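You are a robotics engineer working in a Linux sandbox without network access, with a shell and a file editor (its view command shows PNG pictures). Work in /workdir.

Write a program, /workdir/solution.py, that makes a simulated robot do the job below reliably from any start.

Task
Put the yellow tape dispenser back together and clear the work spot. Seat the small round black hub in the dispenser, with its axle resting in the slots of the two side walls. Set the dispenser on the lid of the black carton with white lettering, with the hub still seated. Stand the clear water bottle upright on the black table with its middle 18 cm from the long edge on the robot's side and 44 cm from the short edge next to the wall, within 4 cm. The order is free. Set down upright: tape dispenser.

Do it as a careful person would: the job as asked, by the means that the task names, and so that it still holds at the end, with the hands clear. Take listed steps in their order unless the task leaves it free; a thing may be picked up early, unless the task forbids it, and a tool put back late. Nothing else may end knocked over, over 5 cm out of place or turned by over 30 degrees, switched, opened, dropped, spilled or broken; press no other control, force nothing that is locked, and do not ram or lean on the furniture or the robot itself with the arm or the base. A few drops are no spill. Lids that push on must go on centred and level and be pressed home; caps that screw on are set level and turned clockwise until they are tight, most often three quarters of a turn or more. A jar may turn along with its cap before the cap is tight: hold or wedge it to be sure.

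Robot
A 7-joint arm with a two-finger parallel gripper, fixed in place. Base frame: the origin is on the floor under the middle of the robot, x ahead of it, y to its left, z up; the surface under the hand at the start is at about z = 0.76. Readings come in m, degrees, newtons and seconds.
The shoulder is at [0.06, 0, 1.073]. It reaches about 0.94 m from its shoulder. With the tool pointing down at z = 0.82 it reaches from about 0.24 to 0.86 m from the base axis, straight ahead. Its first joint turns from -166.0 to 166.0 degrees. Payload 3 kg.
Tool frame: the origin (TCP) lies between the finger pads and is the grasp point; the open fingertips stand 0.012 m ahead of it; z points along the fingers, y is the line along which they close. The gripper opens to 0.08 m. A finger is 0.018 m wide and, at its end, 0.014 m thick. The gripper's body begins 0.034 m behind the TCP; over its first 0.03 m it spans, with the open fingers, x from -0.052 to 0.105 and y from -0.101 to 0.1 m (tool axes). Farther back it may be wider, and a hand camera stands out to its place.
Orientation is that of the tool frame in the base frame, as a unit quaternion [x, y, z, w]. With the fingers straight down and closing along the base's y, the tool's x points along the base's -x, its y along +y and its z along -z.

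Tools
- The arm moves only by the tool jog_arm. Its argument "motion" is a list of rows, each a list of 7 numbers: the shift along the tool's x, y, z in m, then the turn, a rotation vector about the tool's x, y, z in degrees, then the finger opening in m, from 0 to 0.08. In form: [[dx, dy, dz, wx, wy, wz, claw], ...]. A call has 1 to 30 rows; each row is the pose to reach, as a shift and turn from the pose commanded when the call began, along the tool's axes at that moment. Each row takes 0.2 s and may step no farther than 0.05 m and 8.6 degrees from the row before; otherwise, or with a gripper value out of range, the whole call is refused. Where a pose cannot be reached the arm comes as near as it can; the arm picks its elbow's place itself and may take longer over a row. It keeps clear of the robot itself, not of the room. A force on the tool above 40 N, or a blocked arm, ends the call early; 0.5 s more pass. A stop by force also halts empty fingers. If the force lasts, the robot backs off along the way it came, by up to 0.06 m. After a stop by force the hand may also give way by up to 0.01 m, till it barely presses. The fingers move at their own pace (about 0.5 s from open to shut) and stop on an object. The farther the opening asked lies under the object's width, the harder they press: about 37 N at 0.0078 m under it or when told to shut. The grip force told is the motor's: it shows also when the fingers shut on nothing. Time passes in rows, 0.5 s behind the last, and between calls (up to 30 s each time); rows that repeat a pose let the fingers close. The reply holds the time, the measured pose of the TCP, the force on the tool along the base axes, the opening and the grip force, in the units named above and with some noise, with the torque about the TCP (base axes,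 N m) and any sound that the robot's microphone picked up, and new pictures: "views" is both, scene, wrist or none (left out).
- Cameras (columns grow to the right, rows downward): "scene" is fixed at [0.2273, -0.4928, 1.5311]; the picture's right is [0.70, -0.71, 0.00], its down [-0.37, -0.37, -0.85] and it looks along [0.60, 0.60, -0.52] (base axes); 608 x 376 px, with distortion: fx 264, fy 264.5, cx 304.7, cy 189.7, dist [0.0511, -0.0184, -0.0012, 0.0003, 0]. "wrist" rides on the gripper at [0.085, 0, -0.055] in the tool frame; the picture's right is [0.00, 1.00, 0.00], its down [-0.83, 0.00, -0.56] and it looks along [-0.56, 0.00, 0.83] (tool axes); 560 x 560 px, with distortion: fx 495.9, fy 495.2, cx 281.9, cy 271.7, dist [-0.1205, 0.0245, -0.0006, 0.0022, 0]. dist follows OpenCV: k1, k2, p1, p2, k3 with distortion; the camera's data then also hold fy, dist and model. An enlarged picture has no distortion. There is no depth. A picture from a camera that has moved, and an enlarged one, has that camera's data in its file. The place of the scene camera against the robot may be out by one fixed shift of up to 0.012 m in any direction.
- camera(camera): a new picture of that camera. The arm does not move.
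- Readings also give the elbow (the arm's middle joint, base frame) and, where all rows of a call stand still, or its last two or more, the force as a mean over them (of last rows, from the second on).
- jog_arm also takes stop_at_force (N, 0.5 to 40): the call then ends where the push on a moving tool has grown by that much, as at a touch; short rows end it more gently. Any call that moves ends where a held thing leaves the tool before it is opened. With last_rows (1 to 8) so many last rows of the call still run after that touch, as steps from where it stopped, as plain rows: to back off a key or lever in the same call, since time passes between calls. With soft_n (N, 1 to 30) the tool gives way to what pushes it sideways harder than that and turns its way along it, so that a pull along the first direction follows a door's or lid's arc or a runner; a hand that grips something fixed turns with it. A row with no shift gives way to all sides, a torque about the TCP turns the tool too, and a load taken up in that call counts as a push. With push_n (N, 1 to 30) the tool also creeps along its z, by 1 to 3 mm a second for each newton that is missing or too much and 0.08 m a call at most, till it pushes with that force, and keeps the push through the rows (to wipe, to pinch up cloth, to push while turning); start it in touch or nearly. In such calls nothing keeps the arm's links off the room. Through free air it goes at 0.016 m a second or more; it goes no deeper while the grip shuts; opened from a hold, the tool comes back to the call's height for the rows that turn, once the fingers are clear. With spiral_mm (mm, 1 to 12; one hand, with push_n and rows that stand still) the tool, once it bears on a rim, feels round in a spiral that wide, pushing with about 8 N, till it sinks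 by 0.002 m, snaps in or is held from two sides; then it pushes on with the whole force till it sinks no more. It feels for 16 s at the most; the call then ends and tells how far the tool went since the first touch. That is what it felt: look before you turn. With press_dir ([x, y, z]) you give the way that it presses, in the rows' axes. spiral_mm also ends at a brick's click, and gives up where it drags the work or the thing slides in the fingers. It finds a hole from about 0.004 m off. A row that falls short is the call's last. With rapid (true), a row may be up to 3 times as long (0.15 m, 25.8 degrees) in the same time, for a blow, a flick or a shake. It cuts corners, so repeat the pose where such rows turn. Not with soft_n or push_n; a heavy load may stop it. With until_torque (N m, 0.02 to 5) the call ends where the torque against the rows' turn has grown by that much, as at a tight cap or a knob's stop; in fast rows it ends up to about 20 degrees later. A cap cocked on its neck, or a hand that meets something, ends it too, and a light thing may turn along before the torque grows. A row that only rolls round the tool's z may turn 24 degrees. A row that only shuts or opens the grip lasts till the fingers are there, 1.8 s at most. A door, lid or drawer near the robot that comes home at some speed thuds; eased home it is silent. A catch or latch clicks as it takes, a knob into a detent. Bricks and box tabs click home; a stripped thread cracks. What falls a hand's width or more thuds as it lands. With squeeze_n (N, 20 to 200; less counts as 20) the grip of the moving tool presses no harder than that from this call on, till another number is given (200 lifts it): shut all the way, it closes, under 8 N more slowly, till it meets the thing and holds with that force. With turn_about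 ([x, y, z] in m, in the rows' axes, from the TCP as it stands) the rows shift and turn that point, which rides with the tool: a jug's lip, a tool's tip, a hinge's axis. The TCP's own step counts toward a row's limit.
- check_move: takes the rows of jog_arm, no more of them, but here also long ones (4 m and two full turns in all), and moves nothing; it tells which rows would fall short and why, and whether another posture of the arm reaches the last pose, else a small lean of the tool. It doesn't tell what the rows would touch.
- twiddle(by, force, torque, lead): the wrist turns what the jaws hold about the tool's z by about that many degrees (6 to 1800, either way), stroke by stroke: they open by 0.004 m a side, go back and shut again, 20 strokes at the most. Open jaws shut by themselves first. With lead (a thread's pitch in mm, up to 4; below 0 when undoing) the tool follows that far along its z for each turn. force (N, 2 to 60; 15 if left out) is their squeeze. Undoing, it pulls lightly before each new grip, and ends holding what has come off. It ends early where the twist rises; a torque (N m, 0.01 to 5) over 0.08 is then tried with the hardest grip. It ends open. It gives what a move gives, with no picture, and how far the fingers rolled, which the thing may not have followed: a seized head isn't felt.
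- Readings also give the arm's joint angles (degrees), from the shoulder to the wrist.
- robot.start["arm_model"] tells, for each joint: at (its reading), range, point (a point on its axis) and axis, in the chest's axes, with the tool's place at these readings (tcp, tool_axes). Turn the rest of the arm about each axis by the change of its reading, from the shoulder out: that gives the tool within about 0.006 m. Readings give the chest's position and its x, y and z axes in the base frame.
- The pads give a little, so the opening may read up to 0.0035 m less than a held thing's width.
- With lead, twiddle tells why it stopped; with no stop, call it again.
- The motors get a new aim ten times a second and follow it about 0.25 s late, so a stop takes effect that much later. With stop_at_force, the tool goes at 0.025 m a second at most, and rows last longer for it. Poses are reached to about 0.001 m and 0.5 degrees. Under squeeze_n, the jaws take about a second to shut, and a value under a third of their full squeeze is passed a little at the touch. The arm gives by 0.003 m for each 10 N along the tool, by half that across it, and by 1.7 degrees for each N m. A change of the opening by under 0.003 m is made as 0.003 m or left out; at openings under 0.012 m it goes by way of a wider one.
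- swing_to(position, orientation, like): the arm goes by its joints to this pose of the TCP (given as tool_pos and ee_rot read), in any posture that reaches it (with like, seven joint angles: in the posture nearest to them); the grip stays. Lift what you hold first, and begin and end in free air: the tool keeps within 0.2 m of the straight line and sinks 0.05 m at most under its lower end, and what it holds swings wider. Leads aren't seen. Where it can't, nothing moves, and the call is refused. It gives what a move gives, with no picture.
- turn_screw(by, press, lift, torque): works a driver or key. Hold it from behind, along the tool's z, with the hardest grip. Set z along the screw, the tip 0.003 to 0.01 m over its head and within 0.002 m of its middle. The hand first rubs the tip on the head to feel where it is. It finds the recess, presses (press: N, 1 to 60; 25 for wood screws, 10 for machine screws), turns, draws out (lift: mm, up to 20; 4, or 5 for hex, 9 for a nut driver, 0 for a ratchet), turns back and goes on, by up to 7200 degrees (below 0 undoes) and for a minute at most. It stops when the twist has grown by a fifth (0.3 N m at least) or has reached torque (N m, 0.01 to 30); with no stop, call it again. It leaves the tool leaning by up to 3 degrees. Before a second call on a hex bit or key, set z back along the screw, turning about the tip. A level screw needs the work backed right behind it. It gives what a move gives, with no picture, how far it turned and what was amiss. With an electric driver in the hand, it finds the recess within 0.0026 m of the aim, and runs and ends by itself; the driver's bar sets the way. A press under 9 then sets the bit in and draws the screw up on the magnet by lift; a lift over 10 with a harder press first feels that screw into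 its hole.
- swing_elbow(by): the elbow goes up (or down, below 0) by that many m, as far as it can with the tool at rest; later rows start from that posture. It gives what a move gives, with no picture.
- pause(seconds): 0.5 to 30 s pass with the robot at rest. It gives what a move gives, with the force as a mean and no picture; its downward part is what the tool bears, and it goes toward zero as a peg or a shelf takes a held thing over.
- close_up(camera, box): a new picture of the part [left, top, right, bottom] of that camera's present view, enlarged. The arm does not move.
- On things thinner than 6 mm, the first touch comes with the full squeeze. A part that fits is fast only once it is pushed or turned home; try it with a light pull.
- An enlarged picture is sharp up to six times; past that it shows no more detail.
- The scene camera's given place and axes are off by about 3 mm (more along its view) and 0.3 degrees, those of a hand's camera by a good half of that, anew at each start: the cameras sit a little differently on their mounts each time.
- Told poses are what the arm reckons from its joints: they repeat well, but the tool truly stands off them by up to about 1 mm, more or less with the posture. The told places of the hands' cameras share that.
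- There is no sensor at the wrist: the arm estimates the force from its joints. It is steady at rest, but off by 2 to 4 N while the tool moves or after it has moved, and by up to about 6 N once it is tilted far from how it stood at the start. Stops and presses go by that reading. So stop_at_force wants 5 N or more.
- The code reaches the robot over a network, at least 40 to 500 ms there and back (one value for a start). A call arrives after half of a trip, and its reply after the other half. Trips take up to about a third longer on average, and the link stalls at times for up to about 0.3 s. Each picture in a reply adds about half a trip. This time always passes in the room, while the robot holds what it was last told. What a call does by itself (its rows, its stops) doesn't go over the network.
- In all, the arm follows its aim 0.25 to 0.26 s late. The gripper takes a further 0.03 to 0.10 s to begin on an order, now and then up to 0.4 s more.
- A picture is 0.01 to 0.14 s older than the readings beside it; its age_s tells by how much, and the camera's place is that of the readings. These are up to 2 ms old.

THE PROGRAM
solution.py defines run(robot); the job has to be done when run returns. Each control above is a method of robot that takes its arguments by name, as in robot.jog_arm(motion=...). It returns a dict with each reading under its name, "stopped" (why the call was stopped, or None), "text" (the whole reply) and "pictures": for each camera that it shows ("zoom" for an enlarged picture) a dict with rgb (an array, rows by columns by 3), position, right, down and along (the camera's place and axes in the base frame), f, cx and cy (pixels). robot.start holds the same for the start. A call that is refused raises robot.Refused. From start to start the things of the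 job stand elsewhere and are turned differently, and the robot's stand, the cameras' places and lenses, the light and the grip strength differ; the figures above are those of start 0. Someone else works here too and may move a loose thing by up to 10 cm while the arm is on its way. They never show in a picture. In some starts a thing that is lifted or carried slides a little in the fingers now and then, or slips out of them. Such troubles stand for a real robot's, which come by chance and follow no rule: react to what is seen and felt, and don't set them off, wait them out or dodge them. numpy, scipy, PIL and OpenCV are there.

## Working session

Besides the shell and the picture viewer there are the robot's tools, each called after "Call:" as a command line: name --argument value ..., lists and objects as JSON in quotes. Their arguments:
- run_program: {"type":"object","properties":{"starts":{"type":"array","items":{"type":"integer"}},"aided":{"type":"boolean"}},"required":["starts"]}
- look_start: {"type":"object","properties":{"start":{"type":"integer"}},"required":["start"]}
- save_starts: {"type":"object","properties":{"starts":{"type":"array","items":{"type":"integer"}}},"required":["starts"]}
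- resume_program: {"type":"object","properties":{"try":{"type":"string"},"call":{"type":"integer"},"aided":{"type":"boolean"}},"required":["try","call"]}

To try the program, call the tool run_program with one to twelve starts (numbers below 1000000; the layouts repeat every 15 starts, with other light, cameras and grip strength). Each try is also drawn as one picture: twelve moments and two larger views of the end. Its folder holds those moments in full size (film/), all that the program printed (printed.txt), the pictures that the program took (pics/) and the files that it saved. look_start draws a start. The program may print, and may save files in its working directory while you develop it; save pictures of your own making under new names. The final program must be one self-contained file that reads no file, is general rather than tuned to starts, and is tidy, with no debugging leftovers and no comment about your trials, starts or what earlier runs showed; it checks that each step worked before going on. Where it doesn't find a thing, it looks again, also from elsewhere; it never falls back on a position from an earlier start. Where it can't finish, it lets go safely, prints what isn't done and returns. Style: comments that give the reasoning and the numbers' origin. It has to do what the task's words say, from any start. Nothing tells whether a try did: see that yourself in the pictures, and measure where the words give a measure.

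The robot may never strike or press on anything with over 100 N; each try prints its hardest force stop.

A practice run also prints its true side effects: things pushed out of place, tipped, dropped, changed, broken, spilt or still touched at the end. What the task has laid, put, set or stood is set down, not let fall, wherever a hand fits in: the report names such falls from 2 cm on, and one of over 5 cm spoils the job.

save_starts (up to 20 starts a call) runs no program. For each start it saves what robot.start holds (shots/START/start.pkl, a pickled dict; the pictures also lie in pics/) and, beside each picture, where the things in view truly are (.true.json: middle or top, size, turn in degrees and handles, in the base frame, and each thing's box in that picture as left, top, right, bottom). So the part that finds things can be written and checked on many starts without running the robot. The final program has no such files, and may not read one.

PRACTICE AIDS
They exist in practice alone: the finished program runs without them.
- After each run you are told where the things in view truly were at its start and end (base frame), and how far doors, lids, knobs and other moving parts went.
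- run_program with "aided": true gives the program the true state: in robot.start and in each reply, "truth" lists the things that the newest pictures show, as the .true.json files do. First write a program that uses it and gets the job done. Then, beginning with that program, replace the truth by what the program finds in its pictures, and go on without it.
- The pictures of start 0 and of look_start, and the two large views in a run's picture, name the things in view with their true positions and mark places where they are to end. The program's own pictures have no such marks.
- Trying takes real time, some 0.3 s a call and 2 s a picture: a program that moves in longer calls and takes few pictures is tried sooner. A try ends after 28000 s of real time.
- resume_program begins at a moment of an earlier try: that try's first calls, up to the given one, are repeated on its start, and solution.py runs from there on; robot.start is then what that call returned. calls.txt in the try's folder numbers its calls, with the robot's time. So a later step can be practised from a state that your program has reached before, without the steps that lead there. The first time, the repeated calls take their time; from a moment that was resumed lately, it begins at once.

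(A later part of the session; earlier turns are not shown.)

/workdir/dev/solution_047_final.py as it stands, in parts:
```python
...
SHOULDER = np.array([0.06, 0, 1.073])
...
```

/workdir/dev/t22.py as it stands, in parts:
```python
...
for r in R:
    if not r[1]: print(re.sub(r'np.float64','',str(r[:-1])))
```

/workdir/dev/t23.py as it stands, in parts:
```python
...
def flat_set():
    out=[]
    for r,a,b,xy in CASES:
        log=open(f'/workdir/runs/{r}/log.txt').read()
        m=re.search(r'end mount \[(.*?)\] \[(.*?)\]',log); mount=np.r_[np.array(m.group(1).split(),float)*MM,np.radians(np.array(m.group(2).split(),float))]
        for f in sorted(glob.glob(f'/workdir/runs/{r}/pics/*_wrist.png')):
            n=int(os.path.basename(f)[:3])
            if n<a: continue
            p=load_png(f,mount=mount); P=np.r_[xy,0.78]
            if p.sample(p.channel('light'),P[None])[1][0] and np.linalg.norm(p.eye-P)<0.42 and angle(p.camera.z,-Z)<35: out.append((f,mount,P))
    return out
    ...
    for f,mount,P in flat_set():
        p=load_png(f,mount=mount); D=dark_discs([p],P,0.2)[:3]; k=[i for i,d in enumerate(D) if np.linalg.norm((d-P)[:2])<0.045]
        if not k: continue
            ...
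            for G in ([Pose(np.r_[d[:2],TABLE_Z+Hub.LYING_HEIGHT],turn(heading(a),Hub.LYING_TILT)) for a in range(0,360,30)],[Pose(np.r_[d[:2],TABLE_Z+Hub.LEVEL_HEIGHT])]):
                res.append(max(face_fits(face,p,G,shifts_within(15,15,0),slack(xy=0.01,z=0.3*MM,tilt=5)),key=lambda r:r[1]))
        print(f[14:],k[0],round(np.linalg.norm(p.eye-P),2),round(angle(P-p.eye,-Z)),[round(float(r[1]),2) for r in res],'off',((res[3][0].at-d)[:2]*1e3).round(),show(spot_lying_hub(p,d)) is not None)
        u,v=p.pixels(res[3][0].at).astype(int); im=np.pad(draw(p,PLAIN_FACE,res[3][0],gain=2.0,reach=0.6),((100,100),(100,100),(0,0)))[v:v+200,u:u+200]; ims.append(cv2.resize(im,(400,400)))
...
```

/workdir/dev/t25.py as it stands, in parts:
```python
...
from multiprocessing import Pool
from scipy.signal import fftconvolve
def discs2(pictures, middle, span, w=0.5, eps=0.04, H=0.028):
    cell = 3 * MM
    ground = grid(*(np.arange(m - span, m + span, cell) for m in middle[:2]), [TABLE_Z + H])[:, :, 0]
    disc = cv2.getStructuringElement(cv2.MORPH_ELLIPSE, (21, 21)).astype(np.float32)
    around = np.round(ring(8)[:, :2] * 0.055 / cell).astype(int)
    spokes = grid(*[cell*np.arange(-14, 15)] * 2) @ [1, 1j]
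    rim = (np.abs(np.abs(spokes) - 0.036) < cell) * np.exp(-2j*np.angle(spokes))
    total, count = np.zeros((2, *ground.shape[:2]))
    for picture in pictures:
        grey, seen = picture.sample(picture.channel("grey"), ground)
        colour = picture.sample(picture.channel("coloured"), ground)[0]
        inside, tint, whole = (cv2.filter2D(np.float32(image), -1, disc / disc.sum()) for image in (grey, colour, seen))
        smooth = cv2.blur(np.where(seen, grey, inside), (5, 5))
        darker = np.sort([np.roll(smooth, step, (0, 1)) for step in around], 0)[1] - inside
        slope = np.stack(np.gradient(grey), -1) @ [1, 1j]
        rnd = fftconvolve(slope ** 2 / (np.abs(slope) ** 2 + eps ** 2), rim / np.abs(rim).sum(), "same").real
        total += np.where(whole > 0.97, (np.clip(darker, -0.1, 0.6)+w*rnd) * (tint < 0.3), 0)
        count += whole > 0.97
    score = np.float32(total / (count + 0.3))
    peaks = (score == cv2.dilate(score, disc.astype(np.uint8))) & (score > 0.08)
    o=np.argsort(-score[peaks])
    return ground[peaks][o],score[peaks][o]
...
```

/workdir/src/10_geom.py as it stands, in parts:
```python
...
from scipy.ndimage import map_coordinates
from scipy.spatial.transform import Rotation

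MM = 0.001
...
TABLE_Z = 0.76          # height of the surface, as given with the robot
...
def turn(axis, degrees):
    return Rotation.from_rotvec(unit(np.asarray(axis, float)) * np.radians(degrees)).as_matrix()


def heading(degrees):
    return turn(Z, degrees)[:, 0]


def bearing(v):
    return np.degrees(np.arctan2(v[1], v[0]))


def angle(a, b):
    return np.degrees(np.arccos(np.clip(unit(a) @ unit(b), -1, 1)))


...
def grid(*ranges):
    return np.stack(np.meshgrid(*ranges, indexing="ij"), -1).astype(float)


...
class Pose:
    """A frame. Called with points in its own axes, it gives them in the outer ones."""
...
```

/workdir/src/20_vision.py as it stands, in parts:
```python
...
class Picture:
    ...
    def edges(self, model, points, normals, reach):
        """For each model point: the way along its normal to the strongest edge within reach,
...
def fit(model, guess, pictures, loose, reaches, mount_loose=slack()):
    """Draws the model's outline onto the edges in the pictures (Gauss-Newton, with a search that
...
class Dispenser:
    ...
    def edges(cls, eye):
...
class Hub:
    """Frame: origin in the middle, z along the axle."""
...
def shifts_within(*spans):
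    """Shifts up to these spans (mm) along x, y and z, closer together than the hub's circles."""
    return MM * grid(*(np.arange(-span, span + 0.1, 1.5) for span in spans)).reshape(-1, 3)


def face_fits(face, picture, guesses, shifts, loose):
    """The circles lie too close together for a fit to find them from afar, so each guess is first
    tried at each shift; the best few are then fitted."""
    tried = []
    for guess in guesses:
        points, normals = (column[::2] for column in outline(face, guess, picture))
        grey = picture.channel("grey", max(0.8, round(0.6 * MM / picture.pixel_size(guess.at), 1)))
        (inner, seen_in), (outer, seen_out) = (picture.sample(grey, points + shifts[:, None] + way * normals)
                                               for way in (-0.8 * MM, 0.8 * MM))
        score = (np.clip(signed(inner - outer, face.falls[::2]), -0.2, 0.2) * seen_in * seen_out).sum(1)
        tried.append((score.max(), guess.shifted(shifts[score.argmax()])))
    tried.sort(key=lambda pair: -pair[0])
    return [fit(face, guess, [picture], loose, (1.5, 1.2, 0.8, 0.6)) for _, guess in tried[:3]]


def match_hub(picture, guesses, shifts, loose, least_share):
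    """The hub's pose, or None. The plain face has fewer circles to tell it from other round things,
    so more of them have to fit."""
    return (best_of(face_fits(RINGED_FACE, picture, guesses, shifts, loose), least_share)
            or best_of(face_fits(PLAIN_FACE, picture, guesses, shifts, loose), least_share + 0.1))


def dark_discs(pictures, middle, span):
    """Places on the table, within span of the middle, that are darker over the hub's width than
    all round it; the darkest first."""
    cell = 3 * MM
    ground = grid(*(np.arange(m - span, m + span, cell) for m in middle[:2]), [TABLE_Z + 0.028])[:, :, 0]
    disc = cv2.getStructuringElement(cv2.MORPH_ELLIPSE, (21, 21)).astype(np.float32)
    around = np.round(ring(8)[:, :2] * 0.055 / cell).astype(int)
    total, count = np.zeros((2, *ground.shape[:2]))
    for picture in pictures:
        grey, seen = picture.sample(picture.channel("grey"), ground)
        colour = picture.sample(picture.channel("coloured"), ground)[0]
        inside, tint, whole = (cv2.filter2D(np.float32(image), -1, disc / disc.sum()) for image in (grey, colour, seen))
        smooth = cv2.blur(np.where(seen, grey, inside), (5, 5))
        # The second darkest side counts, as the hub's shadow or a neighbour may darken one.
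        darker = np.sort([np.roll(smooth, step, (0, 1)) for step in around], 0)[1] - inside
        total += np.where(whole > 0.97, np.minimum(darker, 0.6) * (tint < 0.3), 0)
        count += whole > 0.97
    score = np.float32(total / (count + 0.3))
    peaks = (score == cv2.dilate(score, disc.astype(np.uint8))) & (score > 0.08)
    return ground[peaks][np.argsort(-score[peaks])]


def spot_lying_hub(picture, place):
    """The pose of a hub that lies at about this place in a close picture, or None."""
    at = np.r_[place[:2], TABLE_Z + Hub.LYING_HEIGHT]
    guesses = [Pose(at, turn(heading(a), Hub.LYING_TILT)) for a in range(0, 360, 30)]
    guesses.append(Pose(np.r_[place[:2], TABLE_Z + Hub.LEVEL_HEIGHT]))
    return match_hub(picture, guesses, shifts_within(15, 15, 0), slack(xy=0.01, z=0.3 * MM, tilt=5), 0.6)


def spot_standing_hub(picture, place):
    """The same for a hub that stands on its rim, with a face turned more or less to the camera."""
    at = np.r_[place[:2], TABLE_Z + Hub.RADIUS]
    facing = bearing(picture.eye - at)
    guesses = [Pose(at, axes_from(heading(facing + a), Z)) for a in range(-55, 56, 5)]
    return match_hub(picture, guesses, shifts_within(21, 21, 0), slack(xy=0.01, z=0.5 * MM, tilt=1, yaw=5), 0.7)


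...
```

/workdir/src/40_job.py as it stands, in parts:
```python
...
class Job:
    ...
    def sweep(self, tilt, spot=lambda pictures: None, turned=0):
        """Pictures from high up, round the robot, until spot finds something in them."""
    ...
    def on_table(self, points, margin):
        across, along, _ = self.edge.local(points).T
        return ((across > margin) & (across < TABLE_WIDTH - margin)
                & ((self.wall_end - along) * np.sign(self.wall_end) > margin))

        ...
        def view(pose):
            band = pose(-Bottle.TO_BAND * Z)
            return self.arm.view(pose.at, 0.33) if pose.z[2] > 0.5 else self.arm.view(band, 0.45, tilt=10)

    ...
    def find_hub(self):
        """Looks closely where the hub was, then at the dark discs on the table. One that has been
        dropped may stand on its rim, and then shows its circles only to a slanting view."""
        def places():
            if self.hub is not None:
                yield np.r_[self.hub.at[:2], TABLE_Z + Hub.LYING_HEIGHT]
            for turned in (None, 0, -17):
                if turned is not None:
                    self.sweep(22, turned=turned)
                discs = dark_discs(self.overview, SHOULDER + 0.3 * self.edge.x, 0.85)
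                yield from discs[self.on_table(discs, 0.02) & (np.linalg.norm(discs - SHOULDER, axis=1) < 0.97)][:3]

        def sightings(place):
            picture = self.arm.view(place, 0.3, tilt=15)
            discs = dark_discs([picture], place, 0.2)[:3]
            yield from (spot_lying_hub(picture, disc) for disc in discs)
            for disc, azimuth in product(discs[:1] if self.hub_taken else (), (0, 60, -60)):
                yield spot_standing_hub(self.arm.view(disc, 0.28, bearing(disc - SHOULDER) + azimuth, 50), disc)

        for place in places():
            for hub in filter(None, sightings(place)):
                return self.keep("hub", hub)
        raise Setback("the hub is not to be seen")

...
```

```bash
cd /workdir; python3 - <<'EOF'
def sub(f,a,b):
    s=open(f).read(); assert s.count(a)==1,(f,a,s.count(a)); open(f,'w').write(s.replace(a,b))
V='src/20_vision.py'; J='src/40_job.py'
sub('src/10_geom.py','from scipy.spatial','from scipy.signal import fftconvolve\nfrom scipy.spatial')
sub(V,'''def dark_discs(pictures, middle, span):
    """Places on the table, within span of the middle, that are darker over the hub's width than
    all round it; the darkest first."""
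''','''def dark_discs(pictures, middle, span, roundness):
    """Places on the table, within span of the middle, that are darker over the hub's width than all
    round it; the best first. A hub that lies level shines like the table, so edges along its rim
    may count too, by the weight given; rolls of tape then score as well."""
''')
sub(V,'''    total, count = np.zeros((2, *ground.shape[:2]))
''','''    # Directions are complex numbers; squared, they are the same for rising and falling edges.
    spokes = grid(*[cell * np.arange(-14, 15)] * 2) @ [1, 1j]
    rim = (np.abs(np.abs(spokes) - 36 * MM) < cell) * np.exp(-2j * np.angle(spokes))
    total, count = np.zeros((2, *ground.shape[:2]))
''')
sub(V,'''        total += np.where(whole > 0.97, np.minimum(darker, 0.6) * (tint < 0.3), 0)
''','''        slope = np.stack(np.gradient(grey), -1) @ [1, 1j]
        edged = fftconvolve(slope ** 2 / (np.abs(slope) ** 2 + 0.03 ** 2), rim / np.abs(rim).sum(), "same").real
        total += np.where(whole > 0.97, (np.minimum(darker, 0.6) + roundness * edged) * (tint < 0.3), 0)
''')
sub(V,'''    tried at each shift; the best few are then fitted."""''','''    tried at each shift; the best few are then fitted, and the first guess always."""''')
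sub(V,'''    tried.sort(key=lambda pair: -pair[0])
    return [fit(face, guess, [picture], loose, (1.5, 1.2, 0.8, 0.6)) for _, guess in tried[:3]]''','''    tried[1:] = sorted(tried[1:], key=lambda pair: -pair[0])[:3]
    return [fit(face, guess, [picture], loose, (1.5, 1.2, 0.8, 0.6)) for _, guess in tried]''')
sub(V,'''    at = np.r_[place[:2], TABLE_Z + Hub.LYING_HEIGHT]
    guesses = [Pose(at, turn(heading(a), Hub.LYING_TILT)) for a in range(0, 360, 30)]
    guesses.append(Pose(np.r_[place[:2], TABLE_Z + Hub.LEVEL_HEIGHT]))
    return match_hub(picture, guesses, shifts_within(15, 15, 0),''','''    level, tilted = (np.r_[place[:2], TABLE_Z + height] for height in (Hub.LEVEL_HEIGHT, Hub.LYING_HEIGHT))
    guesses = [Pose(level)] + [Pose(tilted, turn(heading(a), Hub.LYING_TILT)) for a in range(0, 360, 30)]
    return match_hub(picture, guesses, shifts_within(18, 18, 0),''')
sub(J,'''        def places():
            if self.hub is not None:
                yield np.r_[self.hub.at[:2], TABLE_Z + Hub.LYING_HEIGHT]
            for turned in (None, 0, -17):
                if turned is not None:
                    self.sweep(22, turned=turned)
                discs = dark_discs(self.overview, SHOULDER + 0.3 * self.edge.x, 0.85)
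                yield from discs[self.on_table(discs, 0.02) & (np.linalg.norm(discs - SHOULDER, axis=1) < 0.97)][:3]

        def sightings(place):
            picture = self.arm.view(place, 0.3, tilt=15)
            discs = dark_discs([picture], place, 0.2)[:3]
            yield from (spot_lying_hub(picture, disc) for disc in discs)
            for disc, azimuth in product(discs[:1] if self.hub_taken else (), (0, 60, -60)):
                yield spot_standing_hub(self.arm.view(disc, 0.28, bearing(disc - SHOULDER) + azimuth, 50), disc)
''','''        def places():
            if self.hub is not None:
                yield np.r_[self.hub.at[:2], TABLE_Z + Hub.LYING_HEIGHT], int(self.hub_taken)
            for turned, roundness in [(None, 0), (0, 1), (-17, 0)][self.hub_taken:]:
                if turned is not None:
                    self.sweep(22, turned=turned)
                discs = dark_discs(self.overview, SHOULDER + 0.3 * self.edge.x, 0.85, roundness)
                discs = discs[self.on_table(discs, 0.02) & (np.linalg.norm(discs - SHOULDER, axis=1) < 0.97)]
                yield from product(discs[:3 + roundness], [roundness])

        def sightings(place, roundness):
            picture = self.arm.view(place, 0.3, tilt=15)
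            discs = dark_discs([picture], place, 0.2, roundness)[:3]
            yield from (spot_lying_hub(picture, disc) for disc in discs)
            for disc, azimuth in product(discs[:1] if self.hub_taken else (), (0, 60, -60)):
                picture = self.arm.view(disc, 0.28, bearing(disc - SHOULDER) + azimuth, 50)
                yield spot_standing_hub(picture, disc) or spot_lying_hub(picture, disc)
''')
sub(J,'''        for place in places():
            for hub in filter(None, sightings(place)):''','''        for place, roundness in places():
            for hub in filter(None, sightings(place, roundness)):''')
EOF
cd dev; grep -ln "dark_discs" *.py | grep -v solution_; sed -i 's/dark_discs(\[p\],P,0.2)/dark_discs([p],P,0.2,1)/; s/shifts_within(15,15,0)/shifts_within(18,18,0)/; s/show(spot_lying_hub(p,d)) is not None/show(spot_lying_hub(p,d))/; s/angle(p.camera.z,-Z)<35/angle(p.camera.z,-Z)<55/' t23.py; OMP_NUM_THREADS=1 timeout 550 python3 t23.py | sed 's/np.float64//g'
```

```text
t20.py
t23.py
t24.py
t25.py
t3.py
066_start8/pics/321_wrist.png 0 0.32 23 [0.38, 0.55, 0.56, 0.77] off [ 6. -1.] ([0.8104, -0.0672, 0.7659], (0.0), (0.8))
066_start8/pics/325_wrist.png 0 0.16 16 [0.36, 0.58, 0.39, 0.87] off [ 0. -8.] ([0.8102, -0.0677, 0.766], (-0.0), (0.7))
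066_start8/pics/348_wrist.png 2 0.42 55 [0.18, 0.21, 0.19, 0.16] off [-9. -7.] None
066_start8/pics/350_wrist.png 0 0.39 52 [0.38, 0.54, 0.48, 0.69] off [ 4. 13.] None
066_start8/pics/354_wrist.png 0 0.42 54 [0.37, 0.46, 0.45, 0.47] off [  4. -12.] None
066_start8/pics/358_wrist.png 1 0.27 26 [0.28, 0.22, 0.35, 0.3] off [ -3. -15.] None
066_start8/pics/402_wrist.png 0 0.31 19 [0.38, 0.58, 0.53, 0.79] off [14. -7.] ([0.6816, -0.234, 0.766], (0.0), (0.9))
066_start8/pics/405_wrist.png 0 0.3 51 [0.49, 0.57, 0.62, 0.79] off [14. -7.] ([0.6815, -0.2336, 0.7659], (0.0), (0.4))
066_start8/pics/408_wrist.png 0 0.29 50 [0.26, 0.3, 0.27, 0.38] off [-13. -17.] None
066_start8/pics/411_wrist.png 0 0.29 50 [0.42, 0.57, 0.53, 0.78] off [  2. -14.] ([0.6815, -0.2319, 0.7659], (0.0), (0.4))
066_start8/pics/448_wrist.png 0 0.31 21 [0.43, 0.53, 0.5, 0.76] off [15. -7.] ([0.6796, -0.2284, 0.7659], (-0.0), (0.5))
066_start8/pics/452_wrist.png 0 0.16 18 [0.32, 0.62, 0.44, 0.92] off [-6. -7.] ([0.6799, -0.2277, 0.7661], (-0.0), (0.3))
066_start8/pics/477_wrist.png 0 0.39 52 [0.51, 0.73, 0.51, 0.64] off [ 2. 12.] ([0.6792, -0.2628, 0.7659], (-0.0), (0.7))
066_start8/pics/480_wrist.png 0 0.42 54 [0.27, 0.29, 0.26, 0.44] off [-12. -20.] None
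066_start8/pics/484_wrist.png 1 0.27 25 [0.3, 0.23, 0.37, 0.33] off [  4. -16.] None
066_start8/pics/487_wrist.png 0 0.3 16 [0.73, 0.95, 0.63, 0.93] off [ 1. -3.] ([0.69, -0.2476, 0.7659], (-0.0), (0.6))
066_start8/pics/491_wrist.png 0 0.16 16 [0.49, 0.9, 0.51, 0.94] off [-4. -6.] ([0.6883, -0.2417, 0.7662], (-0.0), (0.8))
066_start4/pics/263_wrist.png 0 0.41 63 [0.47, 0.42, 0.54, 0.81] off [ 3. 21.] ([0.8891, 0.2071, 0.7659], (-0.0), (1.3))
066_start4/pics/372_wrist.png 0 0.33 33 [0.42, 0.61, 0.53, 0.81] off [10.  0.] ([0.8781, 0.2101, 0.7659], (-0.0), (0.5))
066_start4/pics/377_wrist.png 0 0.17 18 [0.52, 0.73, 0.62, 0.97] off [ 4. -3.] ([0.8776, 0.2105, 0.7658], (0.0), (0.4))
066_start4/pics/379_wrist.png 0 0.13 10 [0.52, 0.79, 0.59, 0.97] off [ 3. -6.] ([0.8774, 0.2104, 0.766], (-0.0), (0.3))
066_start6/pics/304_wrist.png 0 0.29 36 [0.37, 0.37, 0.46, 0.78] off [ 3. -9.] ([0.3456, -0.2612, 0.7659], (0.0), (0.5))
066_start6/pics/307_wrist.png 0 0.26 42 [0.39, 0.57, 0.52, 0.79] off [8. 5.] ([0.3454, -0.2616, 0.7659], (-0.0), (0.4))
066_start6/pics/310_wrist.png 0 0.32 53 [0.47, 0.61, 0.62, 0.8] off [ -0. -16.] ([0.346, -0.2624, 0.7659], (0.0), (0.2))
066_start6/pics/570_wrist.png 1 0.3 3 [0.48, 0.62, 0.67, 0.9] off [  5. -11.] ([0.3597, -0.2927, 0.7659], (0.0), (2.0))
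066_start6/pics/572_wrist.png 0 0.28 36 [0.46, 0.58, 0.59, 0.84] off [ 20. -11.] ([0.3601, -0.293, 0.7659], (0.0), (0.3))
066_start6/pics/574_wrist.png 0 0.29 49 [0.47, 0.61, 0.61, 0.83] off [12.  7.] ([0.3606, -0.2931, 0.7659], (0.0), (0.4))
066_start6/pics/577_wrist.png 0 0.28 36 [0.4, 0.51, 0.53, 0.44] off [-1. -6.] None
066_start6/pics/184_wrist.png 0 0.21 27 [0.22, 0.18, 0.25, 0.23] off [12. -0.] None
066_start6/pics/221_wrist.png 0 0.33 26 [0.68, 0.42, 0.66, 0.74] off [20.  5.] ([0.5907, -0.2859, 0.781], (-0.3), (8.4))
066_start6/pics/227_wrist.png 0 0.18 24 [0.55, 0.92, 0.45, 0.94] off [ 2. -7.] ([0.594, -0.2686, 0.7658], (-0.0), (0.3))
066_start6/pics/231_wrist.png 0 0.39 29 [0.71, 0.89, 0.66, 0.86] off [18. -2.] ([0.592, -0.258, 0.7659], (0.0), (0.6))
066_start3/pics/225_wrist.png 0 0.32 25 [0.7, 0.94, 0.66, 0.9] off [ 18. -10.] ([0.2842, -0.577, 0.766], (0.0), (0.3))
066_start3/pics/231_wrist.png 0 0.17 24 [0.5, 0.88, 0.47, 0.86] off [-4. -7.] ([0.2828, -0.5774, 0.7662], (-0.0), (0.6))
066_start3/pics/235_wrist.png 0 0.39 30 [0.71, 0.88, 0.64, 0.83] off [ 14. -16.] ([0.286, -0.5709, 0.7659], (0.0), (0.7))
066_start3/pics/257_wrist.png 0 0.17 19 [0.54, 0.96, 0.57, 0.96] off [-6.  2.] ([0.2845, -0.5347, 0.766], (0.0), (0.3))
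065_start124/pics/348_wrist.png 0 0.31 14 [0.46, 0.62, 0.59, 0.88] off [11. -4.] ([0.5989, -0.2791, 0.766], (0.0), (0.3))
065_start124/pics/353_wrist.png 0 0.17 17 [0.38, 0.68, 0.49, 0.95] off [-3.  5.] ([0.5997, -0.279, 0.7659], (-0.0), (0.1))
065_start124/pics/355_wrist.png 0 0.13 8 [0.33, 0.7, 0.42, 0.97] off [ -0. -16.] ([0.5998, -0.2792, 0.7659], (0.0), (0.1))
066_start11/pics/179_wrist.png 1 0.4 35 [0.37, 0.35, 0.4, 0.3] off [-19.   9.] None
066_start11/pics/184_wrist.png 2 0.21 29 [0.38, 0.34, 0.42, 0.45] off [ -9. -15.] None
066_start11/pics/228_wrist.png 0 0.35 31 [0.88, 0.68, 0.65, 0.58] off [ 3. -1.] ([0.4815, -0.5054, 0.7812], (-0.0), (0.6))
066_start11/pics/233_wrist.png 0 0.18 16 [0.89, 0.31, 0.9, 0.42] off [10.  4.] ([0.4813, -0.5048, 0.7812], (-0.0), (0.7))
066_start11/pics/235_wrist.png 0 0.14 8 [0.92, 0.31, 0.87, 0.34] off [11.  6.] ([0.481, -0.5049, 0.7812], (0.2), (4.4))
```

```bash
cd /workdir; ls; wc -l src/*.py; cat dev/build.sh; awk 'length>120{print FILENAME": "FNR": "length}' src/*.py
```

```text
__pycache__
dev
pics
runs
shots
solution.py
src
src_bak_0050
src_bak_041
src_bak_042
src_bak_043pre
src_bak_047
src_bak_061
src_bak_1739
start0
v
   98 src/10_geom.py
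  533 src/20_vision.py
  298 src/30_arm.py
  746 src/40_job.py
 1675 total
#!/bin/bash
cd /workdir; cat src/*.py > solution.py; [ "$1" = final ] || cat dev/debug.py >> solution.py; python3 -m py_compile solution.py && wc -l solution.py
src/40_job.py: 464: 121
```

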